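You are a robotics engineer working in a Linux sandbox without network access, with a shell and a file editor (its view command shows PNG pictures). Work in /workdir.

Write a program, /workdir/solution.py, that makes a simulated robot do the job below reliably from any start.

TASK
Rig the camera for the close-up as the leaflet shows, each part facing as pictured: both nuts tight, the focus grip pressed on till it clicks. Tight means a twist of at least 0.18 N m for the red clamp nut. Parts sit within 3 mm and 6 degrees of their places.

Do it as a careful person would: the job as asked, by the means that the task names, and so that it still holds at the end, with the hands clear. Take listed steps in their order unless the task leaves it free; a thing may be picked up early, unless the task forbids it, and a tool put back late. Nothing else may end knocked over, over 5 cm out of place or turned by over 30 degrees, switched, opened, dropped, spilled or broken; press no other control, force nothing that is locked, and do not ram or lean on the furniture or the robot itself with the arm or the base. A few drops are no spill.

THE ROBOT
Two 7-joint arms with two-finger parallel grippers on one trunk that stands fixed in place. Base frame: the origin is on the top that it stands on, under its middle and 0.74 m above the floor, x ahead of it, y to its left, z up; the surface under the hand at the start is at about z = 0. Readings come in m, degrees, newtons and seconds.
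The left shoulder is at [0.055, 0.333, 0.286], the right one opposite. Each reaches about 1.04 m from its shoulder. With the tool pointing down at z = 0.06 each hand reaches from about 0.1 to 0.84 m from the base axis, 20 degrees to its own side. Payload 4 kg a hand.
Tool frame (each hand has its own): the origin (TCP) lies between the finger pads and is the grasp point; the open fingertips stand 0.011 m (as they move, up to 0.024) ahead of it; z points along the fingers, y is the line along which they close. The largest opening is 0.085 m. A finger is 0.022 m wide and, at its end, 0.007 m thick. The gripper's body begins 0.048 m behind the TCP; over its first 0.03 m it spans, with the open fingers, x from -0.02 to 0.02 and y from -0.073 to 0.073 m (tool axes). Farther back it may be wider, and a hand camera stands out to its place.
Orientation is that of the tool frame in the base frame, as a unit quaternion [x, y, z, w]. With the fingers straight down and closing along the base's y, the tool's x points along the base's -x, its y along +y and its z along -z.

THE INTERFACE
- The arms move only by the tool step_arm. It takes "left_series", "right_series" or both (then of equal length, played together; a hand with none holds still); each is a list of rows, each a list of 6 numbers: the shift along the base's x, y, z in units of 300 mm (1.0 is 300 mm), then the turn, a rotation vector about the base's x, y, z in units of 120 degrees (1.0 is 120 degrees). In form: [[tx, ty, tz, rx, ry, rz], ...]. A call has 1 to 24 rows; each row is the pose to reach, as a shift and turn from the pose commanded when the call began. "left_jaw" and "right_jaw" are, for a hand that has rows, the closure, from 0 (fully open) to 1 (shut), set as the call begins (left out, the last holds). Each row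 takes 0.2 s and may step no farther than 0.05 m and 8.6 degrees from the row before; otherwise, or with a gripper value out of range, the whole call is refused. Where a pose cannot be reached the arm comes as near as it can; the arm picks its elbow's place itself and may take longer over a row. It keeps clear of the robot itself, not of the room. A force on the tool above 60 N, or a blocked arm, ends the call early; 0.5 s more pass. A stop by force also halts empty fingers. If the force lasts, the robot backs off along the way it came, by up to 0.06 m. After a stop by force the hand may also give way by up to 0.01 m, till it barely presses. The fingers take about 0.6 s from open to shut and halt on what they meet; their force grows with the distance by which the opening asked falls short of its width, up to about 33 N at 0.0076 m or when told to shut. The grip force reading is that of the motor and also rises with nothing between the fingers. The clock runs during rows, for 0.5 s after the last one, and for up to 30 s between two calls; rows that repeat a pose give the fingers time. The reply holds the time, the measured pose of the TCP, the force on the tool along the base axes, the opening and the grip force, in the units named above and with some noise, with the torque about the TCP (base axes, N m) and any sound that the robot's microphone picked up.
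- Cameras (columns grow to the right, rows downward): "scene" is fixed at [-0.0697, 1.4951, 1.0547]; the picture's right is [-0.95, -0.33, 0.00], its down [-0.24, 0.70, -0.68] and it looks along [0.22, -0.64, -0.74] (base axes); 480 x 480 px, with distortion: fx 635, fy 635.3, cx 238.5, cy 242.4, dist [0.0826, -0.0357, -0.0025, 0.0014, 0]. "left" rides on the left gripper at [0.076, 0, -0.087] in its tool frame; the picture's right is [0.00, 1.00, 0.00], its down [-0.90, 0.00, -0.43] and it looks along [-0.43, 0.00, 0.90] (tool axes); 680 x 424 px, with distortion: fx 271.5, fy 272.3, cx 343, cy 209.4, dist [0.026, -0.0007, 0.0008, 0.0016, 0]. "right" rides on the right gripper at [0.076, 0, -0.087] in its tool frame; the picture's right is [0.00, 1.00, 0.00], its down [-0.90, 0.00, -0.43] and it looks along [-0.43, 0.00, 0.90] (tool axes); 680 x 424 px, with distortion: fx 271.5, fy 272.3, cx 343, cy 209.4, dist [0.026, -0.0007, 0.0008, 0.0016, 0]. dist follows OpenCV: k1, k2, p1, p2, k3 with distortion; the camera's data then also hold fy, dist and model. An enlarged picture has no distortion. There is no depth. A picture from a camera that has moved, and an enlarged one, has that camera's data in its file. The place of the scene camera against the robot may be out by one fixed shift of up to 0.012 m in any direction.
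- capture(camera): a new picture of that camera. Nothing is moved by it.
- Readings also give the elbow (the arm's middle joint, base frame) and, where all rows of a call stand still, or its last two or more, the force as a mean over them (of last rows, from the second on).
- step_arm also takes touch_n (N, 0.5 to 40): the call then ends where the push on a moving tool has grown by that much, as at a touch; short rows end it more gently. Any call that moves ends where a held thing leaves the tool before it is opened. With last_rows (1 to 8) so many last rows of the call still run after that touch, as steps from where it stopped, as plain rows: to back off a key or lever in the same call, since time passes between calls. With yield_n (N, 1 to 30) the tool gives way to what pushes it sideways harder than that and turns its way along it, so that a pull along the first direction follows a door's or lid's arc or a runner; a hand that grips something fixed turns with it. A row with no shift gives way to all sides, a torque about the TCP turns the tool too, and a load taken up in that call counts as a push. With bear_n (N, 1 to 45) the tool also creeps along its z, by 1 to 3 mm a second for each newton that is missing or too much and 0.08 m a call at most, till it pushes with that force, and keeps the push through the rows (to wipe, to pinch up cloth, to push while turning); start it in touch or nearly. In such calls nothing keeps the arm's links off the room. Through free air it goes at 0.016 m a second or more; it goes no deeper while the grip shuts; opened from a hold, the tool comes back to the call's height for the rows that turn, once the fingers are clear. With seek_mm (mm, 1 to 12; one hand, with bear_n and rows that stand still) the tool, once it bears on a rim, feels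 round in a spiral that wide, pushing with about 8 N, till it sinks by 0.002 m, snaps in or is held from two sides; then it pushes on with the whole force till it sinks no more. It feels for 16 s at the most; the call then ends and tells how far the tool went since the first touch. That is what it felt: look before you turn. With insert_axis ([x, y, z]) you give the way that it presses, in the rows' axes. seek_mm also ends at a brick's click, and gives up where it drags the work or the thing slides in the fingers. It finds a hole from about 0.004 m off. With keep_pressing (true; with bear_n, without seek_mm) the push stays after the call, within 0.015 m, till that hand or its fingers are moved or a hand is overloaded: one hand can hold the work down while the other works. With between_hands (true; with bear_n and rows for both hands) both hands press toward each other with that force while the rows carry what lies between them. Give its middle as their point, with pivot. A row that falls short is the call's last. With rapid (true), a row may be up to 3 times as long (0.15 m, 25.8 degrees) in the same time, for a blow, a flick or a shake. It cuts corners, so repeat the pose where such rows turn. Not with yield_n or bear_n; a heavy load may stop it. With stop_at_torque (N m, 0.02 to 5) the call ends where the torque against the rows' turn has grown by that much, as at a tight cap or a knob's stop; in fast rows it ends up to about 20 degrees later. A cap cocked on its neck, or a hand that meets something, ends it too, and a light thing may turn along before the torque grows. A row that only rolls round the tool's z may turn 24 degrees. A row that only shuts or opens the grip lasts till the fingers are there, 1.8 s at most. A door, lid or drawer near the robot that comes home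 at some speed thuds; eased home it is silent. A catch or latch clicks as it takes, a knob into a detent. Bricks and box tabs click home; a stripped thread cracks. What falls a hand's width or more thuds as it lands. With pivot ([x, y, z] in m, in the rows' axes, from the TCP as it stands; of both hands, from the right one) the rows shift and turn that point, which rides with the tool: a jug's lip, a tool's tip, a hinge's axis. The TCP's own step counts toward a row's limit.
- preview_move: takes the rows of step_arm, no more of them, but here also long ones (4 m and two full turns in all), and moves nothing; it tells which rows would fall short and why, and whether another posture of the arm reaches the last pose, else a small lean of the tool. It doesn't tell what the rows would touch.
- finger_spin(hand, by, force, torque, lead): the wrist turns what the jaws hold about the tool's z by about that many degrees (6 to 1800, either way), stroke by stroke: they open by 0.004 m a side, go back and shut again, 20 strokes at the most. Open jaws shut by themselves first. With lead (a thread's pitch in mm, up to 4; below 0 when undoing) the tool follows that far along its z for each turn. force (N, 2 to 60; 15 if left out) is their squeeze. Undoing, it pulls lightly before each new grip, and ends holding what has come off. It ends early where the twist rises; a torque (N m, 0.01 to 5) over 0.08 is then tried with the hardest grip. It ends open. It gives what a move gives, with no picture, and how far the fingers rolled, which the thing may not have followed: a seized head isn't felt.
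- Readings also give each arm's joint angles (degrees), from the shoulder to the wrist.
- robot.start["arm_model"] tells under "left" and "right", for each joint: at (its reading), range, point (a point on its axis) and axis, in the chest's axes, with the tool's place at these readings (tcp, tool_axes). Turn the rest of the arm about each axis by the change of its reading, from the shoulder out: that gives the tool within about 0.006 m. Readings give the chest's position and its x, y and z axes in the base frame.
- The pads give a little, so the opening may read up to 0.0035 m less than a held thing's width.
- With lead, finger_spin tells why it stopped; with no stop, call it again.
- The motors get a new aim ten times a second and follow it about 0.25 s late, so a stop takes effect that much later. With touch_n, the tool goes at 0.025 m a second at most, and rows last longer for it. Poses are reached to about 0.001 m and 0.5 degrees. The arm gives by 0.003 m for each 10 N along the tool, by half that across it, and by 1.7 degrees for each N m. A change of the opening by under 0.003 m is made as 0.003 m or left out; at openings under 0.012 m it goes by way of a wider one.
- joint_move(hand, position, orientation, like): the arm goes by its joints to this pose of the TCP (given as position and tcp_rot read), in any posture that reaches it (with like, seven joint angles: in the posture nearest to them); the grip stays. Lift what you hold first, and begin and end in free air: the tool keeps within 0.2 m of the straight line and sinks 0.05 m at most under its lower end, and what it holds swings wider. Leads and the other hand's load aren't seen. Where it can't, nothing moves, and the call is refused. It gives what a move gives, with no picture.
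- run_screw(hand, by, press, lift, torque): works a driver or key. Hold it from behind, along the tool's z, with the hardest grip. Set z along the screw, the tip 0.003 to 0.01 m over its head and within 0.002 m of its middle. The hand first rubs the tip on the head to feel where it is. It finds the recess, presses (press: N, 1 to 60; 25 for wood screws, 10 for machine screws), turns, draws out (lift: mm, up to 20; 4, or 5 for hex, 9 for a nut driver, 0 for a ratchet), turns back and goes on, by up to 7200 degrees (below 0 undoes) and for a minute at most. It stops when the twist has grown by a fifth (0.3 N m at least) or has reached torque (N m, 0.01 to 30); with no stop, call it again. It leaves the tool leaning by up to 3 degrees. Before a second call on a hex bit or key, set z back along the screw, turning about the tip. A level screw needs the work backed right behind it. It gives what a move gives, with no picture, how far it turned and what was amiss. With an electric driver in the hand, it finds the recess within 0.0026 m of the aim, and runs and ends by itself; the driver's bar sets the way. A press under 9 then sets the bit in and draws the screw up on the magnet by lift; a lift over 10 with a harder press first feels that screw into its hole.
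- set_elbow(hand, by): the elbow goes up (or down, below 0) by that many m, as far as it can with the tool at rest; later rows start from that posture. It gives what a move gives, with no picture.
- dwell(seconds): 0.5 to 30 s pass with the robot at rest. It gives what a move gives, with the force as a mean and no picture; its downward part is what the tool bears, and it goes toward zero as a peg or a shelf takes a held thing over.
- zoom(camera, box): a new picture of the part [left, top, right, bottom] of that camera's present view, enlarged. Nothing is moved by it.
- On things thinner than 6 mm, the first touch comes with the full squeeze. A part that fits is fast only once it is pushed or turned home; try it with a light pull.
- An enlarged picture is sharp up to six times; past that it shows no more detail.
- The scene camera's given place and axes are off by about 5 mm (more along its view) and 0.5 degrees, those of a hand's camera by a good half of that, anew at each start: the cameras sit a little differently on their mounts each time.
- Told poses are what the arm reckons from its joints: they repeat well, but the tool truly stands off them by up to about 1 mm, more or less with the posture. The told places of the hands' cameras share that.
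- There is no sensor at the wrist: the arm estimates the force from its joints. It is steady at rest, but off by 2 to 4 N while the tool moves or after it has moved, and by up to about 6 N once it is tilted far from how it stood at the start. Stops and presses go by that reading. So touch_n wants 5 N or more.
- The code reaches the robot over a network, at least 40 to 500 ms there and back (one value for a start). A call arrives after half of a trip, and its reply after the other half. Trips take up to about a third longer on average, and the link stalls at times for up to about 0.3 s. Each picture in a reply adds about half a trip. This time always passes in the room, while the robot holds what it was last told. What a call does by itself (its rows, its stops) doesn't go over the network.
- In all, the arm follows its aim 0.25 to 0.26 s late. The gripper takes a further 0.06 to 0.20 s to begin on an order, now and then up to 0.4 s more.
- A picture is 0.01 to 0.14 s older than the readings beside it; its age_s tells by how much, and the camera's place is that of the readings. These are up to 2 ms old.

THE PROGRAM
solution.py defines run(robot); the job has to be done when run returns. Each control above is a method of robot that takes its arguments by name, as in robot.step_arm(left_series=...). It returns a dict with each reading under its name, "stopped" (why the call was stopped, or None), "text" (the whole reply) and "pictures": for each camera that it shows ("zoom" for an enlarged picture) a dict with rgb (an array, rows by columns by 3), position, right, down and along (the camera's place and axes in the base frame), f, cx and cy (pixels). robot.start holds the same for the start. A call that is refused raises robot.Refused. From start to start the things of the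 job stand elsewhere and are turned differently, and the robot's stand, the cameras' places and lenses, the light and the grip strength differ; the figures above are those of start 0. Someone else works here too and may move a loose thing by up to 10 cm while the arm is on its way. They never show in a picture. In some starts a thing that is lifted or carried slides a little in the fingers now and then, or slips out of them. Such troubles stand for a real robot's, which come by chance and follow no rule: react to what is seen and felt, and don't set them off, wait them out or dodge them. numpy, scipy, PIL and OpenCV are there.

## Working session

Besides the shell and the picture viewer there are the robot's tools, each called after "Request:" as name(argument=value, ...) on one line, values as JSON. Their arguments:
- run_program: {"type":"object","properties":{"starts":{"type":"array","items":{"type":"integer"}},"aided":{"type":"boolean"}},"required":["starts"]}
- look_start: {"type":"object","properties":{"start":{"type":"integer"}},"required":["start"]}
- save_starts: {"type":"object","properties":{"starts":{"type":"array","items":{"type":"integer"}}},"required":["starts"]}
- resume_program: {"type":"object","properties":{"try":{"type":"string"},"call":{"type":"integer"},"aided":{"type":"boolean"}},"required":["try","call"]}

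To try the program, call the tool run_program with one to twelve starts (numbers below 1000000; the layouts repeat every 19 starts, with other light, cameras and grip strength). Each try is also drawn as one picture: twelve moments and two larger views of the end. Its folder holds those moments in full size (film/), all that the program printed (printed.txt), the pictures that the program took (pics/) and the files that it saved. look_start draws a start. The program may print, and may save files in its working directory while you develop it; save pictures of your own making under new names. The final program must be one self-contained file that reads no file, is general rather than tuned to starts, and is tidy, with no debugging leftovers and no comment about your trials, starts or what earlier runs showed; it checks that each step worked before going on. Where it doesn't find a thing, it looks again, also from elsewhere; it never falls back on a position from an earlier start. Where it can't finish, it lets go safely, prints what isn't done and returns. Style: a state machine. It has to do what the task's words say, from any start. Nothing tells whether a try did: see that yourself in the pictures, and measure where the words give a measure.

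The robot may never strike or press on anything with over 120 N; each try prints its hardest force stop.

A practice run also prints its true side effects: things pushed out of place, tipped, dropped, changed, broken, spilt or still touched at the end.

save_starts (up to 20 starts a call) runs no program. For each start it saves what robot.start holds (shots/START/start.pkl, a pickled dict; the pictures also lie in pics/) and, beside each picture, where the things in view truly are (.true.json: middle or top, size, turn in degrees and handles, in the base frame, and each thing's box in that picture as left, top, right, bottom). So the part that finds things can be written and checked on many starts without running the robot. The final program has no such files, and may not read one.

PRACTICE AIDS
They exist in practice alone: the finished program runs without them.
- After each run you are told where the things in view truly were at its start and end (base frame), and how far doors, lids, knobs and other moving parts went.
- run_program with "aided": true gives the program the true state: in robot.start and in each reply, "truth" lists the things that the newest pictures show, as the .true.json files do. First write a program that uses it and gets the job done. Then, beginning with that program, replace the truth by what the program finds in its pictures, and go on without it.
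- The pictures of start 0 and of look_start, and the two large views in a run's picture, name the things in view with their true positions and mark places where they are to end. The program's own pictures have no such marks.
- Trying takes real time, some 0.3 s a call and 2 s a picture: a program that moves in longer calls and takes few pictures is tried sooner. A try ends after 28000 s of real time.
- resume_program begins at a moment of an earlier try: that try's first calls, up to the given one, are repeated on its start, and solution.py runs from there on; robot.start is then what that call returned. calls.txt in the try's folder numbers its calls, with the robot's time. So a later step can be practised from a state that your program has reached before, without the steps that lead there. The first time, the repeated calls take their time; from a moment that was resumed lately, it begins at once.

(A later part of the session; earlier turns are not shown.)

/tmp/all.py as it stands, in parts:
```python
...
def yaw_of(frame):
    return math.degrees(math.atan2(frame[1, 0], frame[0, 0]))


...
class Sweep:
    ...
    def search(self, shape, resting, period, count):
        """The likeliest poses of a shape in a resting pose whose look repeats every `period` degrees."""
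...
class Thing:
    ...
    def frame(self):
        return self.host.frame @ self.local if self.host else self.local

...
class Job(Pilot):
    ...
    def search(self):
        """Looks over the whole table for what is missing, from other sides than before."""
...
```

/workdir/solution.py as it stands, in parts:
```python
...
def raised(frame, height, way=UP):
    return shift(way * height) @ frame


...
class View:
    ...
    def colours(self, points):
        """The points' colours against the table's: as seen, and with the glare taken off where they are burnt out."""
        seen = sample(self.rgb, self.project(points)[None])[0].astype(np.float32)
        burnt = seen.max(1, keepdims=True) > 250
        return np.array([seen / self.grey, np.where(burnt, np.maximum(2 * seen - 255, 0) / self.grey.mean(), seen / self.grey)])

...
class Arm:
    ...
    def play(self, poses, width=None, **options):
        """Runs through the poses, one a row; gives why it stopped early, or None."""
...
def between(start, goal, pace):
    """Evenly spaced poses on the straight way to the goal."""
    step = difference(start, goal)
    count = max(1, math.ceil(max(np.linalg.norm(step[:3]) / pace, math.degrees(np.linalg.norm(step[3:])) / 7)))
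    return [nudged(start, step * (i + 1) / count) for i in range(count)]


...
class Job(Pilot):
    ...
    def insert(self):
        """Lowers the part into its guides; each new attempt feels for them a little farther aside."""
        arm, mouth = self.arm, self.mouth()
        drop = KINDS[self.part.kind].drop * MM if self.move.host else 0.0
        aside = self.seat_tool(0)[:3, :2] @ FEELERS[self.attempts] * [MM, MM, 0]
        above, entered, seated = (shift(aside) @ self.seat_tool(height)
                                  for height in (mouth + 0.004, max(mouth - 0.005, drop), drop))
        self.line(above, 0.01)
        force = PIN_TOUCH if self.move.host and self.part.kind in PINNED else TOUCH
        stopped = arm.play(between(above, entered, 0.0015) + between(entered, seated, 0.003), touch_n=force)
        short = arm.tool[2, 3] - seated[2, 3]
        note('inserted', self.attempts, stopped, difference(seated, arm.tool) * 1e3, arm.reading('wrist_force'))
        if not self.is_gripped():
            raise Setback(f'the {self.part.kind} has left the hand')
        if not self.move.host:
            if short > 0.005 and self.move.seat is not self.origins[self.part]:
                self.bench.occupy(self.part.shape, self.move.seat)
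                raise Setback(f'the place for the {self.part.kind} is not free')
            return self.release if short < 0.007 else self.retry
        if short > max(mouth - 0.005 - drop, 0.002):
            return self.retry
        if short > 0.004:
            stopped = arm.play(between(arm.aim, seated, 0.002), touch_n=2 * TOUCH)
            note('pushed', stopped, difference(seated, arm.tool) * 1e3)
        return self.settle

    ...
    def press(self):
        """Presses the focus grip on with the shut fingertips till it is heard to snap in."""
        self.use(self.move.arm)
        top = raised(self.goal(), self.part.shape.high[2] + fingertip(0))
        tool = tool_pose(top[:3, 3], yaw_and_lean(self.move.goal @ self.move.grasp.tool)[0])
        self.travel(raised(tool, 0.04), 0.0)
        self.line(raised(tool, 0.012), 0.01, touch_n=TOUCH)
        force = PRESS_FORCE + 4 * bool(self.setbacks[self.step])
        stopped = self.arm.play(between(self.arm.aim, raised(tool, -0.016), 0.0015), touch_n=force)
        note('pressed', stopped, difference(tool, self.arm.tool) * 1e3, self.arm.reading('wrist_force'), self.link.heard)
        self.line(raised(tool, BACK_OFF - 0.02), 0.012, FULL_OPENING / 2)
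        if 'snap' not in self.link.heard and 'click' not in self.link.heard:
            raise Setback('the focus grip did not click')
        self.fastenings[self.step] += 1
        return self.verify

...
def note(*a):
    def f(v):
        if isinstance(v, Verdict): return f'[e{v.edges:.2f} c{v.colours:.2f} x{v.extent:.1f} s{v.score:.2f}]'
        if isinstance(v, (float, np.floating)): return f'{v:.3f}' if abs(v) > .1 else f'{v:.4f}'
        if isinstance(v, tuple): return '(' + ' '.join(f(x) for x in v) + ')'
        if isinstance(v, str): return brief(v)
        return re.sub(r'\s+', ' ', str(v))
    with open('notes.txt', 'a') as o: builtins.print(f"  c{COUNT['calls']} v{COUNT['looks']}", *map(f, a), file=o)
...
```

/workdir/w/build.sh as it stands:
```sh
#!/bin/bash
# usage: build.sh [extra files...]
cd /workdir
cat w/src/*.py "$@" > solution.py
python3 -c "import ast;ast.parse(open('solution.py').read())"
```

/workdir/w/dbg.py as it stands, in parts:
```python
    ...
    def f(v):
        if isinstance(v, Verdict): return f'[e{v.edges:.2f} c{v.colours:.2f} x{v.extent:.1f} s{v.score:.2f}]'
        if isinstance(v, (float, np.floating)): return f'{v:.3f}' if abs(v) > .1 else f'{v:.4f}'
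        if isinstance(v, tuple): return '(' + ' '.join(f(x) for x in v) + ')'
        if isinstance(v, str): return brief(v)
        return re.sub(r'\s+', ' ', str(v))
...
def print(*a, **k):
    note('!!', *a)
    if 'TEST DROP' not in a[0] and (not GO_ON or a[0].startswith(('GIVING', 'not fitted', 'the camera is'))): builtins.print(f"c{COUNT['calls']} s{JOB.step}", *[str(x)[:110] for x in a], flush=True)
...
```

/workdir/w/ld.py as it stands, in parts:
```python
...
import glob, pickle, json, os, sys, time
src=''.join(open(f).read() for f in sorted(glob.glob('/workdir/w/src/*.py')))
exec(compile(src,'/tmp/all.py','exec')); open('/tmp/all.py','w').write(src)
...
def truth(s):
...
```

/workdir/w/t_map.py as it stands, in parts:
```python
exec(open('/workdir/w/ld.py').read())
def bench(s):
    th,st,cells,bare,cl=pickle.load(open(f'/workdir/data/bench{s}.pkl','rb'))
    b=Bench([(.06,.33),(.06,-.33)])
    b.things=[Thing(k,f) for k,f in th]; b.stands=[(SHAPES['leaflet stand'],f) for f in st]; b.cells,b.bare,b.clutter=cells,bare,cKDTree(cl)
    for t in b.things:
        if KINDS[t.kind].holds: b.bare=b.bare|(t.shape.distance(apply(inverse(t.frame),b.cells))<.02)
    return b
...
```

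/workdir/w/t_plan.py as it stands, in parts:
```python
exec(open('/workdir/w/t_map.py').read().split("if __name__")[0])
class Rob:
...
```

```bash
cd /workdir; ps aux | grep t_plan | head -3; tail -1 /tmp/p1.txt | cut -c1-400; sed 's#/workdir/w/src/#/workdir/w/src_v7/#' w/ld.py > /tmp/ld7.py; sed 's#/workdir/w/ld.py#/tmp/ld7.py#' w/t_map.py > /tmp/t_map7.py; sed 's#/workdir/w/t_map.py#/tmp/t_map7.py#' w/t_plan.py > /tmp/t_plan7.py; python3 /tmp/t_plan7.py 10 | cut -c1-300; python3 - <<'E'
exec(open('/workdir/w/t_map.py').read().split("if __name__")[0])
b=bench(10)
for t in b.things:
    if 'rod' in t.kind: print(t.kind,t.frame[:3,3]*1e3,yaw_of(t.frame))
print([(k,(f[:3,3]*1e3).round(1)) for k,f in truth(10) if k=='rod'])
E
```

```text
agent    10934  0.0  0.0   4320  2628 ?        S    19:43   0:00 grep t_plan
9 37s rod:l l0 w15 c1.4 q58
10 52s rod:NOPLAN(30) | clamp:r l0 w24 c0.9 q-51 | nut:l l0 w29 c0.9 q-128 | nut:r l0 w29 c0.9 q108 | grip:r STAGE l12 w31 c4.4 q-43 | lens:l l24 w48 c0.9 q20 | bar:l l0 w26 c1.2 q-52
rod rack [476.764 160.45    0.053] 90.15234991361497
rod [454.537 160.318  13.609] 90.09355451627849
rod [507.427 160.836  13.609] 93.45047218041685
[('rod', array([453., 160.,  13.])), ('rod', array([498., 160.,  13.]))]
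```

```bash
cd /workdir; echo "STEPS={START:[7,14,15,16,17,18]}" > /tmp/cfg.py; w/build.sh w/dbg.py /tmp/cfg.py; cat w/sb.py | head -30
```

```text
import sys,re,glob
for d in sorted(glob.glob(f'/workdir/runs/{sys.argv[1]}_start*'),key=lambda d:int(d.split('start')[1])):
    if sys.argv[2:] and d.split('start')[1] not in sys.argv[2:]: continue
    out=[];last=None
    for l in open(d+'/notes.txt'):
        m=re.match(r'\s*c(\d+) v(\d+) (!!|drag )(.*)',l)
        if not m: continue
        t=m[4].strip() if m[3]=='!!' else 'DRAG'
        t=re.sub(r'the (left|right) arm stopped.*left the tool.*','SLIP',t); t=re.sub(r'carry: TEST DROP of the','DROP',t)
        t=t.replace('choose: no hand can take the','nohand').replace('is not where it was','notthere').replace('the fingers did not close on the','noclose').replace('the fingers met something on their way to the','met').replace('no finger can get at the','nofinger').replace(' the ',' ').replace('grasp: ','').replace('inspect: ','').replace('examine: ','')[:60]
        if t==last: out[-1]+='+'
        else: out.append(f'c{m[1]} {t}')
        last=t
    print(d.split('start')[1],' | '.join(out))
```

Request:
run_program(starts=[85,86,87,88,89,90,91,92,93,94])

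```text
start 85: the program ran to its end; ended at 391 s after 194 calls; force stops 0; side effects: none; picture: runs/028_start85/film.png
truly, at the start (base frame, m): camera sled middle [0.343, 0.071, 0.032], turned -88.0 degrees; carbon rod middle [0.453, 0.06, 0.013], turned -90.0 degrees; rod clamp middle [0.174, -0.058, 0.006], turned -162.0 degrees; carbon rod middle [0.498, 0.06, 0.013], turned -90.0 degrees; rod clamp middle [0.3, -0.281, 0.006], turned 155.0 degrees; film camera middle [0.132, 0.198, 0.041], turned -48.0 degrees; macro lens middle [0.335, 0.393, 0.025], turned -150.0 degrees; filter hood middle [0.549, 0.329, 0.039], turned 97.0 degrees; orange lens filter middle [0.485, -0.14, 0.047], turned -90.0 degrees; green lens filter middle [0.485, -0.18, 0.047], turned -90.0 degrees; memory cartridge middle [0.485, -0.26, 0.022], turned -90.0 degrees; camera battery middle [0.443, 0.288, 0.025], turned 150.0 degrees; accessory bar middle [0.307, -0.161, 0.013], turned -83.0 degrees; little monitor middle [0.196, 0.055, 0.026], turned -129.0 degrees; camera microphone middle [0.093, -0.102, 0.021], turned -118.0 degrees; camera floodlight middle [0.395, -0.309, 0.023], turned -101.0 degrees
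truly, at the end (base frame, m): camera sled middle [0.343, 0.071, 0.032], turned -88.0 degrees; carbon rod middle [0.453, 0.06, 0.013], turned -90.0 degrees; rod clamp middle [0.174, -0.058, 0.006], turned -162.0 degrees; carbon rod middle [0.498, 0.06, 0.013], turned -90.0 degrees; rod clamp middle [0.3, -0.281, 0.006], turned 155.0 degrees; film camera middle [0.359, 0.117, 0.081], turned -88.0 degrees; macro lens middle [0.335, 0.393, 0.025], turned -150.0 degrees; filter hood middle [0.549, 0.329, 0.039], turned 97.0 degrees; orange lens filter middle [0.485, -0.14, 0.047], turned -90.0 degrees; green lens filter middle [0.485, -0.18, 0.047], turned -90.0 degrees; memory cartridge middle [0.485, -0.26, 0.022], turned -90.0 degrees; camera battery middle [0.443, 0.288, 0.025], turned 150.0 degrees; accessory bar middle [0.36, 0.102, 0.125], turned 92.0 degrees; little monitor middle [0.301, 0.1, 0.152], turned -88.0 degrees; camera microphone middle [0.36, 0.1, 0.147], turned -88.0 degrees; camera floodlight middle [0.42, 0.099, 0.149], turned -88.0 degrees
c192 sNone the camera is rigged
END 390.6 {'calls': 194, 'looks': 75} cpu 116 MB 254

start 86: the program ran to its end; ended at 443 s after 204 calls; force stops 0; side effects: none; picture: runs/028_start86/film.png
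truly, at the start (base frame, m): camera sled middle [0.352, 0.16, 0.032], turned -90.0 degrees; carbon rod middle [0.453, 0.16, 0.013], turned -90.0 degrees; rod clamp middle [0.15, 0.18, 0.006], turned 119.0 degrees; carbon rod middle [0.498, 0.16, 0.013], turned -90.0 degrees; rod clamp middle [0.155, -0.111, 0.006], turned -153.0 degrees; film camera middle [0.21, 0.434, 0.041], turned -90.0 degrees; macro lens middle [0.314, 0.425, 0.029], turned -75.0 degrees; filter hood middle [0.449, 0.436, 0.039], turned -108.0 degrees; orange lens filter middle [0.485, -0.04, 0.047], turned -90.0 degrees; green lens filter middle [0.485, -0.08, 0.047], turned -90.0 degrees; memory cartridge middle [0.485, -0.16, 0.022], turned -90.0 degrees; camera battery middle [0.546, 0.504, 0.025], turned -49.0 degrees; accessory bar middle [0.347, -0.042, 0.013], turned -93.0 degrees; little monitor middle [0.367, -0.214, 0.026], turned -142.0 degrees; camera microphone middle [0.247, -0.202, 0.021], turned 159.0 degrees; camera floodlight middle [0.371, -0.114, 0.023], turned -1.0 degrees
truly, at the end (base frame, m): camera sled middle [0.352, 0.16, 0.032], turned -90.0 degrees; carbon rod middle [0.453, 0.16, 0.013], turned -90.0 degrees; rod clamp middle [0.15, 0.18, 0.006], turned 119.0 degrees; carbon rod middle [0.498, 0.16, 0.013], turned -90.0 degrees; rod clamp middle [0.155, -0.111, 0.006], turned -153.0 degrees; film camera middle [0.37, 0.205, 0.081], turned -90.0 degrees; macro lens middle [0.314, 0.425, 0.029], turned -75.0 degrees; filter hood middle [0.449, 0.436, 0.039], turned -108.0 degrees; orange lens filter middle [0.485, -0.04, 0.047], turned -90.0 degrees; green lens filter middle [0.485, -0.08, 0.047], turned -90.0 degrees; memory cartridge middle [0.485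, -0.16, 0.022], turned -90.0 degrees; camera battery middle [0.546, 0.504, 0.025], turned -49.0 degrees; accessory bar middle [0.37, 0.189, 0.125], turned 90.0 degrees; little monitor middle [0.31, 0.189, 0.152], turned -90.0 degrees; camera microphone middle [0.37, 0.187, 0.147], turned -91.0 degrees; camera floodlight middle [0.43, 0.185, 0.149], turned -91.0 degrees
c203 sNone the camera is rigged
END 443.1 {'calls': 204, 'looks': 76} cpu 119 MB 259

start 87: the program ran to its end; ended at 461 s after 216 calls; force stops 0; side effects: none; picture: runs/028_start87/film.png
truly, at the start (base frame, m): camera sled middle [0.316, 0.247, 0.032], turned -97.0 degrees; carbon rod middle [0.453, 0.26, 0.013], turned -90.0 degrees; rod clamp middle [0.296, 0.594, 0.006], turned 142.0 degrees; carbon rod middle [0.498, 0.26, 0.013], turned -90.0 degrees; rod clamp middle [0.322, -0.089, 0.006], turned -96.0 degrees; film camera middle [0.166, 0.553, 0.041], turned 85.0 degrees; macro lens middle [0.163, 0.431, 0.025], turned -132.0 degrees; filter hood middle [0.457, 0.501, 0.039], turned 106.0 degrees; orange lens filter middle [0.485, 0.06, 0.047], turned -90.0 degrees; green lens filter middle [0.485, 0.02, 0.047], turned -90.0 degrees; memory cartridge middle [0.485, -0.06, 0.022], turned -90.0 degrees; camera battery middle [0.384, 0.584, 0.025], turned 57.0 degrees; accessory bar middle [0.335, 0.046, 0.013], turned -93.0 degrees; little monitor middle [0.171, 0.007, 0.026], turned 162.0 degrees; camera microphone middle [0.148, 0.229, 0.021], turned -129.0 degrees; camera floodlight middle [0.636, -0.063, 0.023], turned 158.0 degrees
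truly, at the end (base frame, m): camera sled middle [0.316, 0.247, 0.032], turned -97.0 degrees; carbon rod middle [0.453, 0.26, 0.013], turned -90.0 degrees; rod clamp middle [0.296, 0.594, 0.006], turned 142.0 degrees; carbon rod middle [0.498, 0.26, 0.013], turned -90.0 degrees; rod clamp middle [0.322, -0.089, 0.006], turned -96.0 degrees; film camera middle [0.339, 0.29, 0.081], turned -97.0 degrees; macro lens middle [0.163, 0.431, 0.025], turned -132.0 degrees; filter hood middle [0.457, 0.501, 0.039], turned 106.0 degrees; orange lens filter middle [0.485, 0.06, 0.047], turned -90.0 degrees; green lens filter middle [0.485, 0.02, 0.047], turned -90.0 degrees; memory cartridge middle [0.485, -0.06, 0.022], turned -90.0 degrees; camera battery middle [0.384, 0.584, 0.025], turned 57.0 degrees; accessory bar middle [0.337, 0.274, 0.125], turned -96.0 degrees; little monitor middle [0.277, 0.28, 0.152], turned -96.0 degrees; camera microphone middle [0.337, 0.272, 0.147], turned -96.0 degrees; camera floodlight middle [0.396, 0.262, 0.149], turned -97.0 degrees
c215 sNone the camera is rigged
END 460.6 {'calls': 216, 'looks': 79} cpu 120 MB 254

start 88: the program ran to its end; ended at 395 s after 186 calls; force stops 0; side effects: none; picture: runs/028_start88/film.png
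truly, at the start (base frame, m): camera sled middle [0.352, 0.16, 0.032], turned -90.0 degrees; carbon rod middle [0.453, 0.16, 0.013], turned -90.0 degrees; rod clamp middle [0.196, 0.32, 0.006], turned 8.0 degrees; carbon rod middle [0.498, 0.16, 0.013], turned -90.0 degrees; rod clamp middle [0.109, 0.057, 0.006], turned -100.0 degrees; film camera middle [0.092, 0.19, 0.041], turned 85.0 degrees; filter hood middle [0.478, 0.427, 0.039], turned -75.0 degrees; orange lens filter middle [0.485, -0.04, 0.047], turned -90.0 degrees; green lens filter middle [0.485, -0.08, 0.047], turned -90.0 degrees; memory cartridge middle [0.485, -0.16, 0.022], turned -90.0 degrees; camera battery middle [0.547, 0.512, 0.025], turned 82.0 degrees; accessory bar middle [0.327, -0.075, 0.013], turned -105.0 degrees; little monitor middle [0.084, -0.072, 0.026], turned -167.0 degrees; camera microphone middle [0.344, -0.169, 0.021], turned -175.0 degrees; camera floodlight middle [0.561, -0.172, 0.023], turned 167.0 degrees; white diffuser middle [0.485, -0.12, 0.034], turned -90.0 degrees
truly, at the end (base frame, m): camera sled middle [0.352, 0.16, 0.032], turned -90.0 degrees; carbon rod middle [0.453, 0.16, 0.013], turned -90.0 degrees; rod clamp middle [0.196, 0.32, 0.006], turned 8.0 degrees; carbon rod middle [0.498, 0.16, 0.013], turned -90.0 degrees; rod clamp middle [0.109, 0.057, 0.006], turned -100.0 degrees; film camera middle [0.37, 0.204, 0.081], turned -90.0 degrees; macro lens middle [0.119, 0.503, 0.025], turned -160.0 degrees; filter hood middle [0.478, 0.427, 0.039], turned -75.0 degrees; orange lens filter middle [0.485, -0.04, 0.047], turned -90.0 degrees; green lens filter middle [0.485, -0.08, 0.047], turned -90.0 degrees; memory cartridge middle [0.485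, -0.16, 0.022], turned -90.0 degrees; camera battery middle [0.547, 0.512, 0.025], turned 82.0 degrees; accessory bar middle [0.37, 0.189, 0.125], turned -90.0 degrees; little monitor middle [0.309, 0.189, 0.152], turned -89.0 degrees; camera microphone middle [0.37, 0.187, 0.147], turned -90.0 degrees; camera floodlight middle [0.429, 0.185, 0.149], turned -90.0 degrees
c185 sNone the camera is rigged
END 395.1 {'calls': 186, 'looks': 70} cpu 95 MB 261

start 89: the program ran to its end; ended at 403 s after 186 calls; force stops 0; side effects: none; picture: runs/028_start89/film.png
truly, at the start (base frame, m): camera sled middle [0.352, 0.06, 0.032], turned -90.0 degrees; carbon rod middle [0.453, 0.06, 0.013], turned -90.0 degrees; rod clamp middle [0.085, 0.24, 0.006], turned -91.0 degrees; carbon rod middle [0.498, 0.06, 0.013], turned -90.0 degrees; rod clamp middle [0.153, -0.122, 0.006], turned -86.0 degrees; film camera middle [0.229, 0.371, 0.041], turned 179.0 degrees; macro lens middle [0.347, 0.296, 0.029], turned -96.0 degrees; filter hood middle [0.447, 0.31, 0.039], turned -122.0 degrees; orange lens filter middle [0.485, -0.14, 0.047], turned -90.0 degrees; green lens filter middle [0.485, -0.18, 0.047], turned -90.0 degrees; memory cartridge middle [0.485, -0.26, 0.022], turned -90.0 degrees; camera battery middle [0.551, 0.397, 0.025], turned 164.0 degrees; accessory bar middle [0.316, -0.131, 0.013], turned -87.0 degrees; little monitor middle [0.14, -0.208, 0.026], turned 1.0 degrees; camera microphone middle [0.351, -0.292, 0.021], turned -72.0 degrees; camera floodlight middle [0.372, -0.204, 0.023], turned -57.0 degrees
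truly, at the end (base frame, m): camera sled middle [0.352, 0.06, 0.032], turned -90.0 degrees; carbon rod middle [0.453, 0.06, 0.013], turned -90.0 degrees; rod clamp middle [0.085, 0.24, 0.006], turned -91.0 degrees; carbon rod middle [0.498, 0.06, 0.013], turned -90.0 degrees; rod clamp middle [0.153, -0.122, 0.006], turned -86.0 degrees; film camera middle [0.37, 0.104, 0.081], turned -90.0 degrees; macro lens middle [0.347, 0.296, 0.029], turned -96.0 degrees; filter hood middle [0.447, 0.31, 0.039], turned -122.0 degrees; orange lens filter middle [0.485, -0.14, 0.047], turned -90.0 degrees; green lens filter middle [0.485, -0.18, 0.047], turned -90.0 degrees; memory cartridge middle [0.485, -0.26, 0.022], turned -90.0 degrees; camera battery middle [0.551, 0.397, 0.025], turned 164.0 degrees; accessory bar middle [0.371, 0.089, 0.125], turned 91.0 degrees; little monitor middle [0.31, 0.089, 0.152], turned -89.0 degrees; camera microphone middle [0.371, 0.087, 0.147], turned -89.0 degrees; camera floodlight middle [0.431, 0.085, 0.149], turned -89.0 degrees
c184 sNone the camera is rigged
END 402.8 {'calls': 186, 'looks': 72} cpu 111 MB 253

start 90: the program ran to its end; ended at 367 s after 185 calls; force stops 0; side effects: none; picture: runs/028_start90/film.png
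truly, at the start (base frame, m): camera sled middle [0.352, 0.16, 0.032], turned -90.0 degrees; carbon rod middle [0.453, 0.16, 0.013], turned -90.0 degrees; rod clamp middle [0.178, 0.129, 0.006], turned -15.0 degrees; carbon rod middle [0.498, 0.16, 0.013], turned -90.0 degrees; rod clamp middle [0.152, 0.021, 0.006], turned 116.0 degrees; film camera middle [0.114, 0.459, 0.041], turned -75.0 degrees; macro lens middle [0.222, 0.486, 0.025], turned 24.0 degrees; filter hood middle [0.451, 0.459, 0.039], turned 29.0 degrees; orange lens filter middle [0.485, -0.04, 0.047], turned -90.0 degrees; green lens filter middle [0.485, -0.08, 0.047], turned -90.0 degrees; memory cartridge middle [0.485, -0.16, 0.022], turned -90.0 degrees; camera battery middle [0.34, 0.492, 0.025], turned -164.0 degrees; accessory bar middle [0.309, -0.055, 0.013], turned 86.0 degrees; little monitor middle [0.053, -0.126, 0.026], turned 73.0 degrees; camera microphone middle [0.394, -0.114, 0.021], turned -17.0 degrees; camera floodlight middle [0.343, -0.205, 0.023], turned -160.0 degrees
truly, at the end (base frame, m): camera sled middle [0.352, 0.16, 0.032], turned -90.0 degrees; carbon rod middle [0.453, 0.16, 0.013], turned -90.0 degrees; rod clamp middle [0.178, 0.129, 0.006], turned -15.0 degrees; carbon rod middle [0.498, 0.16, 0.013], turned -90.0 degrees; rod clamp middle [0.152, 0.021, 0.006], turned 116.0 degrees; film camera middle [0.37, 0.204, 0.081], turned -90.0 degrees; macro lens middle [0.222, 0.486, 0.025], turned 24.0 degrees; filter hood middle [0.451, 0.459, 0.039], turned 29.0 degrees; orange lens filter middle [0.485, -0.04, 0.047], turned -90.0 degrees; green lens filter middle [0.485, -0.08, 0.047], turned -90.0 degrees; memory cartridge middle [0.485, -0.16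, 0.022], turned -90.0 degrees; camera battery middle [0.34, 0.492, 0.025], turned -164.0 degrees; accessory bar middle [0.371, 0.189, 0.125], turned 90.0 degrees; little monitor middle [0.311, 0.188, 0.152], turned -90.0 degrees; camera microphone middle [0.371, 0.187, 0.147], turned -90.0 degrees; camera floodlight middle [0.431, 0.183, 0.149], turned -90.0 degrees
c184 sNone the camera is rigged
END 366.5 {'calls': 185, 'looks': 70} cpu 92 MB 260

start 91: the program ran to its end; ended at 342 s after 182 calls; force stops 0; side effects: none; picture: runs/028_start91/film.png
truly, at the start (base frame, m): camera sled middle [0.322, 0.34, 0.032], turned 88.0 degrees; carbon rod middle [0.441, 0.364, 0.013], turned -92.0 degrees; rod clamp middle [0.303, 0.544, 0.006], turned 86.0 degrees; carbon rod middle [0.486, 0.363, 0.013], turned -92.0 degrees; rod clamp middle [0.17, 0.183, 0.006], turned -134.0 degrees; film camera middle [0.232, 0.681, 0.041], turned 108.0 degrees; macro lens middle [0.325, 0.702, 0.025], turned 165.0 degrees; filter hood middle [0.483, 0.641, 0.039], turned 12.0 degrees; orange lens filter middle [0.485, 0.16, 0.047], turned -90.0 degrees; green lens filter middle [0.485, 0.12, 0.047], turned -90.0 degrees; memory cartridge middle [0.485, 0.04, 0.022], turned -90.0 degrees; camera battery middle [0.11, 0.572, 0.025], turned 126.0 degrees; accessory bar middle [0.342, 0.148, 0.013], turned -90.0 degrees; little monitor middle [0.158, -0.012, 0.026], turned -161.0 degrees; camera microphone middle [0.243, 0.036, 0.021], turned -14.0 degrees; camera floodlight middle [0.347, 0.087, 0.023], turned -109.0 degrees
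truly, at the end (base frame, m): camera sled middle [0.322, 0.34, 0.032], turned 88.0 degrees; carbon rod middle [0.441, 0.364, 0.013], turned -92.0 degrees; rod clamp middle [0.303, 0.544, 0.006], turned 86.0 degrees; carbon rod middle [0.486, 0.363, 0.013], turned -92.0 degrees; rod clamp middle [0.17, 0.183, 0.006], turned -134.0 degrees; film camera middle [0.302, 0.296, 0.081], turned 88.0 degrees; macro lens middle [0.325, 0.702, 0.025], turned 165.0 degrees; filter hood middle [0.483, 0.641, 0.039], turned 12.0 degrees; orange lens filter middle [0.485, 0.16, 0.047], turned -90.0 degrees; green lens filter middle [0.485, 0.12, 0.047], turned -90.0 degrees; memory cartridge middle [0.485, 0.04, 0.022], turned -90.0 degrees; camera battery middle [0.11, 0.572, 0.025], turned 126.0 degrees; accessory bar middle [0.303, 0.311, 0.125], turned -92.0 degrees; little monitor middle [0.363, 0.309, 0.152], turned 87.0 degrees; camera microphone middle [0.303, 0.313, 0.147], turned 88.0 degrees; camera floodlight middle [0.244, 0.318, 0.149], turned 88.0 degrees
c181 sNone the camera is rigged
END 341.5 {'calls': 182, 'looks': 69} cpu 89 MB 254

start 92: the program ran to its end; ended at 479 s after 217 calls; force stops 0; side effects: none; picture: runs/028_start92/film.png
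truly, at the start (base frame, m): camera sled middle [0.352, 0.26, 0.032], turned -90.0 degrees; carbon rod middle [0.453, 0.26, 0.013], turned -90.0 degrees; rod clamp middle [0.213, 0.35, 0.006], turned 98.0 degrees; carbon rod middle [0.498, 0.26, 0.013], turned -90.0 degrees; rod clamp middle [0.4, -0.055, 0.006], turned 164.0 degrees; macro lens middle [0.362, 0.592, 0.025], turned 67.0 degrees; filter hood middle [0.579, 0.528, 0.039], turned -128.0 degrees; orange lens filter middle [0.485, 0.06, 0.047], turned -90.0 degrees; green lens filter middle [0.485, 0.02, 0.047], turned -90.0 degrees; memory cartridge middle [0.485, -0.06, 0.022], turned -90.0 degrees; camera battery middle [0.467, 0.59, 0.025], turned 73.0 degrees; accessory bar middle [0.348, 0.066, 0.013], turned -94.0 degrees; little monitor middle [0.198, 0.028, 0.026], turned 153.0 degrees; camera microphone middle [0.274, -0.044, 0.021], turned -152.0 degrees; camera floodlight middle [0.287, -0.125, 0.023], turned -173.0 degrees; white diffuser middle [0.485, -0.02, 0.034], turned -90.0 degrees
truly, at the end (base frame, m): camera sled middle [0.352, 0.26, 0.032], turned -90.0 degrees; carbon rod middle [0.453, 0.26, 0.013], turned -90.0 degrees; rod clamp middle [0.213, 0.35, 0.006], turned 98.0 degrees; carbon rod middle [0.498, 0.26, 0.013], turned -90.0 degrees; rod clamp middle [0.4, -0.055, 0.006], turned 164.0 degrees; film camera middle [0.37, 0.305, 0.081], turned -90.0 degrees; macro lens middle [0.362, 0.592, 0.025], turned 67.0 degrees; filter hood middle [0.579, 0.528, 0.039], turned -128.0 degrees; orange lens filter middle [0.485, 0.06, 0.047], turned -90.0 degrees; green lens filter middle [0.485, 0.02, 0.047], turned -90.0 degrees; memory cartridge middle [0.485, -0.06, 0.022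], turned -90.0 degrees; camera battery middle [0.467, 0.59, 0.025], turned 73.0 degrees; accessory bar middle [0.371, 0.29, 0.125], turned -89.0 degrees; little monitor middle [0.311, 0.289, 0.152], turned -90.0 degrees; camera microphone middle [0.371, 0.288, 0.147], turned -90.0 degrees; camera floodlight middle [0.431, 0.286, 0.149], turned -89.0 degrees
c216 sNone the camera is rigged
END 478.5 {'calls': 217, 'looks': 80} cpu 92 MB 254

start 93: the program ran to its end; ended at 413 s after 206 calls; force stops 0; side effects: none; picture: runs/028_start93/film.png
truly, at the start (base frame, m): camera sled middle [0.352, 0.06, 0.032], turned -90.0 degrees; carbon rod middle [0.453, 0.06, 0.013], turned -90.0 degrees; rod clamp middle [0.243, 0.152, 0.006], turned -8.0 degrees; carbon rod middle [0.498, 0.06, 0.013], turned -90.0 degrees; rod clamp middle [0.186, 0.051, 0.006], turned 175.0 degrees; film camera middle [0.158, 0.267, 0.041], turned 82.0 degrees; macro lens middle [0.172, 0.403, 0.025], turned -18.0 degrees; filter hood middle [0.456, 0.266, 0.039], turned -91.0 degrees; orange lens filter middle [0.485, -0.14, 0.047], turned -90.0 degrees; green lens filter middle [0.485, -0.18, 0.047], turned -90.0 degrees; memory cartridge middle [0.485, -0.26, 0.022], turned -90.0 degrees; camera battery middle [0.42, 0.399, 0.025], turned 100.0 degrees; accessory bar middle [0.249, -0.112, 0.013], turned 176.0 degrees; little monitor middle [0.399, -0.241, 0.026], turned -159.0 degrees; camera microphone middle [0.311, -0.282, 0.021], turned 45.0 degrees; camera floodlight middle [0.593, -0.247, 0.023], turned 158.0 degrees
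truly, at the end (base frame, m): camera sled middle [0.352, 0.06, 0.032], turned -90.0 degrees; carbon rod middle [0.453, 0.06, 0.013], turned -90.0 degrees; rod clamp middle [0.243, 0.152, 0.006], turned -8.0 degrees; carbon rod middle [0.498, 0.06, 0.013], turned -90.0 degrees; rod clamp middle [0.186, 0.051, 0.006], turned 175.0 degrees; film camera middle [0.37, 0.104, 0.081], turned -90.0 degrees; macro lens middle [0.172, 0.403, 0.025], turned -18.0 degrees; filter hood middle [0.456, 0.266, 0.039], turned -91.0 degrees; orange lens filter middle [0.485, -0.14, 0.047], turned -90.0 degrees; green lens filter middle [0.485, -0.18, 0.047], turned -90.0 degrees; memory cartridge middle [0.485, -0.26, 0.022], turned -90.0 degrees; camera battery middle [0.42, 0.399, 0.025], turned 100.0 degrees; accessory bar middle [0.37, 0.088, 0.125], turned -90.0 degrees; little monitor middle [0.311, 0.089, 0.152], turned -90.0 degrees; camera microphone middle [0.37, 0.087, 0.147], turned -90.0 degrees; camera floodlight middle [0.43, 0.083, 0.149], turned -90.0 degrees
c204 sNone the camera is rigged
END 412.8 {'calls': 206, 'looks': 75} cpu 96 MB 254

start 94: the program ran to its end; ended at 411 s after 196 calls; force stops 0; side effects: none; picture: runs/028_start94/film.png
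truly, at the start (base frame, m): camera sled middle [0.352, 0.61, 0.032], turned -90.0 degrees; carbon rod middle [0.453, 0.61, 0.013], turned -90.0 degrees; rod clamp middle [0.243, 0.723, 0.006], turned -162.0 degrees; carbon rod middle [0.498, 0.61, 0.013], turned -90.0 degrees; rod clamp middle [0.189, 0.406, 0.006], turned 38.0 degrees; film camera middle [0.112, 0.888, 0.041], turned 41.0 degrees; macro lens middle [0.136, 0.636, 0.025], turned 100.0 degrees; filter hood middle [0.472, 0.871, 0.039], turned -81.0 degrees; orange lens filter middle [0.485, 0.41, 0.047], turned -90.0 degrees; green lens filter middle [0.485, 0.37, 0.047], turned -90.0 degrees; memory cartridge middle [0.485, 0.29, 0.022], turned -90.0 degrees; camera battery middle [0.301, 0.937, 0.025], turned -44.0 degrees; accessory bar middle [0.052, 0.497, 0.013], turned 87.0 degrees; little monitor middle [0.352, 0.274, 0.026], turned -157.0 degrees; camera microphone middle [0.234, 0.584, 0.021], turned 37.0 degrees; camera floodlight middle [0.201, 0.279, 0.023], turned 73.0 degrees
truly, at the end (base frame, m): camera sled middle [0.352, 0.61, 0.032], turned -90.0 degrees; carbon rod middle [0.453, 0.61, 0.013], turned -90.0 degrees; rod clamp middle [0.243, 0.723, 0.006], turned -162.0 degrees; carbon rod middle [0.498, 0.61, 0.013], turned -90.0 degrees; rod clamp middle [0.189, 0.406, 0.006], turned 38.0 degrees; film camera middle [0.37, 0.655, 0.081], turned -90.0 degrees; macro lens middle [0.136, 0.636, 0.025], turned 100.0 degrees; filter hood middle [0.472, 0.871, 0.039], turned -81.0 degrees; orange lens filter middle [0.485, 0.41, 0.047], turned -90.0 degrees; green lens filter middle [0.485, 0.37, 0.047], turned -90.0 degrees; memory cartridge middle [0.485, 0.29, 0.022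], turned -90.0 degrees; camera battery middle [0.301, 0.937, 0.025], turned -44.0 degrees; accessory bar middle [0.37, 0.64, 0.125], turned -90.0 degrees; little monitor middle [0.31, 0.64, 0.152], turned -90.0 degrees; camera microphone middle [0.37, 0.638, 0.147], turned -90.0 degrees; camera floodlight middle [0.43, 0.635, 0.149], turned -90.0 degrees
c195 sNone the camera is rigged
END 411.1 {'calls': 196, 'looks': 73} cpu 87 MB 249
```

```bash
cd /workdir; python3 w/sb.py 028; python3 - <<'E'
import glob,re,numpy as np
for f in sorted(glob.glob('runs/028_start*/notes.txt')):
    step=None; out=[]
    for l in open(f):
        m=re.search(r'== t=\d+ step (\d+) (.*)',l)
        if m: step=int(m.group(1)); hd=m.group(2)
        if step in (16,17) and 'STAGE' not in hd:
            m=re.search(r'inserted (\d+) (\w+)',l)
            if m: out.append(f's{step} a{m[1]} {m[2]}')
            m=re.search(r' bar ([\d.]+) ([\d.]+) \([\d.]+ ([\d.]+)',l)
            if m: out[-1]+=f' {float(m[1]):.2f}/{float(m[2]):.2f}/{float(m[3]):.1f}'
            m=re.search(r'appraise \[(\S+).*?\] (\[.*?\])',l)
            if m: out[-1]+=f' {m[2]}'
    print(f[9:16],' | '.join(out))
E
grep -h HEARD runs/028_start*/notes.txt | cut -c1-90 | sed 's/c[0-9]* v[0-9]*//' | sort | uniq -c
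```

```text
85 c192 the camera is rigged
86 c203 the camera is rigged
87 c215 the camera is rigged
88 c185 the camera is rigged
89 c184 the camera is rigged
90 c184 the camera is rigged
91 c181 the camera is rigged
92 c216 the camera is rigged
93 c204 the camera is rigged
94 c195 the camera is rigged
start85 s16 a0 None 0.78/0.79/1.8 [ 0.2 -0.2 -0. ] | s17 a0 None 0.81/0.83/0.7 [-0.2 -0.1 -0.7]
start86 s16 a0 None 0.70/0.72/0.7 [ 0.3 -0.3 -0.2] | s17 a0 None 0.83/0.84/0.2 [0.1 0. 0.1]
start87 s16 a0 None 0.81/0.82/0.2 [ 0.3 -0.8 0.5] | s17 a0 None 0.85/0.83/0.5 [0.6 0. 0.2]
start88 s16 a0 None 0.79/0.80/0.4 [-0.1 -0.5 0.7] | s17 a0 None 0.75/0.74/0.2 [-0.2 -0.2 0.4]
start89 s16 a0 None 0.75/0.75/0.1 [-0. -0.1 0.2] | s17 a0 None 0.80/0.79/0.2 [-0.2 -0.2 0.5]
start90 s16 a0 None 0.78/0.78/0.6 [ 0.4 -0.1 0.3] | s17 a0 None 0.84/0.84/0.3 [ 0.3 -0.2 -0.2]
start91 s16 a0 None 0.81/0.80/0.2 [-0.1 -0.1 0.2] | s17 a0 None 0.81/0.82/0.3 [ 0.2 -0.2 -0.3]
start92 s16 a0 None 0.76/0.77/0.7 [-0.2 -0.4 0. ] | s17 a0 None 0.85/0.86/0.1 [0.3 0.3 0.3]
start93 s16 a0 None 0.77/0.76/1.0 [ 0.9 -0.6 -0.1] | s17 a0 None 0.80/0.82/0.4 [ 0.2 0.4 -0.1]
start94 s16 a0 None 0.72/0.74/0.6 [ 0.5 -0.8 -0.1] | s17 a0 None 0.83/0.86/0.3 [ 0. -0. -0.4]
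```

```bash
cd /workdir; ls data/0 | head -30; cat w/src/10_geometry.py | head -60
```

```text
leaf.pkl
leaf.png
s0.pkl
s0.png
s1.pkl
s1.png
s2.pkl
s2.png
s3.pkl
s3.png
s4.pkl
s4.png
s5.pkl
s5.png
import math
from collections import Counter
from contextlib import suppress
from dataclasses import dataclass, replace
from functools import cached_property, lru_cache
from itertools import islice, product

import cv2
import numpy as np
from scipy.spatial import cKDTree
from scipy.spatial.transform import Rotation

MM = 0.001
UP = np.array([0.0, 0.0, 1.0])
DARK, METAL, WHITE, RED, YELLOW, TEAL, PURPLE, GREEN, ORANGE, BLUE, SLATE, HOLE, CHROME, SCREEN = range(14)


# ---------------------------------------------------------------- poses and solids

def pose(x=0.0, y=0.0, z=0.0, yaw=0.0):
    """A 4 x 4 pose: a shift in metres and a turn about z in degrees."""
    c, s = math.cos(math.radians(yaw)), math.sin(math.radians(yaw))
    return np.array([[c, -s, 0, x], [s, c, 0, y], [0, 0, 1, z], [0, 0, 0, 1.0]])


def shift(vector):
    return pose(*vector)


def turn(axis, degrees):
    result = np.eye(4)
    result[:3, :3] = Rotation.from_rotvec(np.asarray(axis, float) * degrees, degrees=True).as_matrix()
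    return result


def inverse(frame):
    result = np.eye(4)
    result[:3, :3] = frame[:3, :3].T
    result[:3, 3] = -frame[:3, :3].T @ frame[:3, 3]
    return result


def apply(frame, points):
    return np.asarray(points) @ frame[:3, :3].T + frame[:3, 3]


def nudged(frame, step):
    """The frame shifted by step[:3] and turned about its own origin by the rotation vector step[3:]."""
    result = frame.copy()
    result[:3, :3] = Rotation.from_rotvec(step[3:6]).as_matrix() @ frame[:3, :3]
    result[:3, 3] += step[:3]
    return result


def difference(start, end):
    """The step with which `nudged` takes start to end."""
    spin = Rotation.from_matrix(end[:3, :3] @ start[:3, :3].T).as_rotvec()
    return np.r_[end[:3, 3] - start[:3, 3], spin]
```

```bash
cd /workdir; cat w/lint.py; cat > w/final.py <<'E'
import glob,re,ast
src=''.join(open(f).read() for f in sorted(glob.glob('/workdir/w/src/*.py')))
src=''.join(l for l in src.splitlines(True) if not re.match(r'\s*note\(',l))
for a,b in (("stopped = arm.play(between(above, entered","arm.play(between(above, entered"),
            ("stopped = arm.play(between(arm.aim, seated","arm.play(between(arm.aim, seated"),
            ("stopped = self.arm.play(between(self.arm.aim, raised(tool, -0.016)","self.arm.play(between(self.arm.aim, raised(tool, -0.016)")):
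    assert src.count(a)==1,a
    src=src.replace(a,b)
HEAD='''"""Rigs the film camera on its sled as the leaflet shows.

Every part is known by its shape and colours. The hand cameras find the parts by laying these models on the edges
in their pictures, a planner picks the arm, the grasp and the way, and a state machine (Job) takes the leaflet's
steps in their order and checks each one before it goes on.
"""
'''
src=HEAD+src
ast.parse(src); assert 'note(' not in src
open('/workdir/solution.py','w').write(src)
for i,l in enumerate(src.splitlines(),1):
    if len(l)>120: print(i,len(l))
E
python3 w/final.py | tr '\n' ';'; python3 w/lint.py solution.py | head -20; wc -l solution.py
```

```text
import ast,sys,builtins,re
src=open(sys.argv[1]).read(); tree=ast.parse(src)
import symtable
top=symtable.symtable(src,'s','exec'); G={s.get_name() for s in top.get_symbols() if s.is_assigned() or s.is_imported() or s.is_namespace()}|set(dir(builtins))
def walk(t):
    for s in t.get_symbols():
        if s.is_global() and s.is_referenced() and s.get_name() not in G: print('undefined',s.get_name(),'in',t.get_name())
    for c in t.get_children(): walk(c)
walk(top)
defs={n.name for n in ast.walk(tree) if isinstance(n,(ast.FunctionDef,ast.ClassDef))}
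stores={n.attr for n in ast.walk(tree) if isinstance(n,ast.Attribute) and isinstance(n.ctx,ast.Store)}|{n.target.id for n in ast.walk(tree) if isinstance(n,ast.AnnAssign)}|{n.id for n in ast.walk(tree) if isinstance(n,ast.Name) and isinstance(n.ctx,ast.Store)}
for n in ast.walk(tree):
    if isinstance(n,ast.Attribute) and isinstance(n.ctx,ast.Load) and re.fullmatch(r'self(\.(bench|planner|arm|link|move|part))?|arm|move|part|bench',ast.unparse(n.value)) and n.attr not in defs|stores: print('attr?',ast.unparse(n),n.lineno)
used={n.id for n in ast.walk(tree) if isinstance(n,ast.Name) and isinstance(n.ctx,ast.Load)}|{n.attr for n in ast.walk(tree) if isinstance(n,ast.Attribute) and isinstance(n.ctx,ast.Load)}
print('unused:',sorted(x for x in (defs|{s.get_name() for s in top.get_symbols() if s.is_assigned() or s.is_imported()})-used if not x.startswith('__')))
print('long lines:',[i+1 for i,l in enumerate(src.split('\n')) if len(l)>125 and 'note(' not in l][:20])
465 124;511 124;513 130;637 128;855 123;1072 123;1080 125;1086 122;1087 121;1104 122;1106 126;1145 121;1391 122;1528 121;1633 121;1657 123;1676 121;1699 123;1759 129;1779 127;1790 124;1801 130;1802 122;1803 122;1836 126;1974 121;2207 123;2219 121;2340 125;2425 125;2475 124;unused: ['_']
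long lines: [513, 637, 1106, 1759, 1779, 1801, 1836]
2592 solution.py
```

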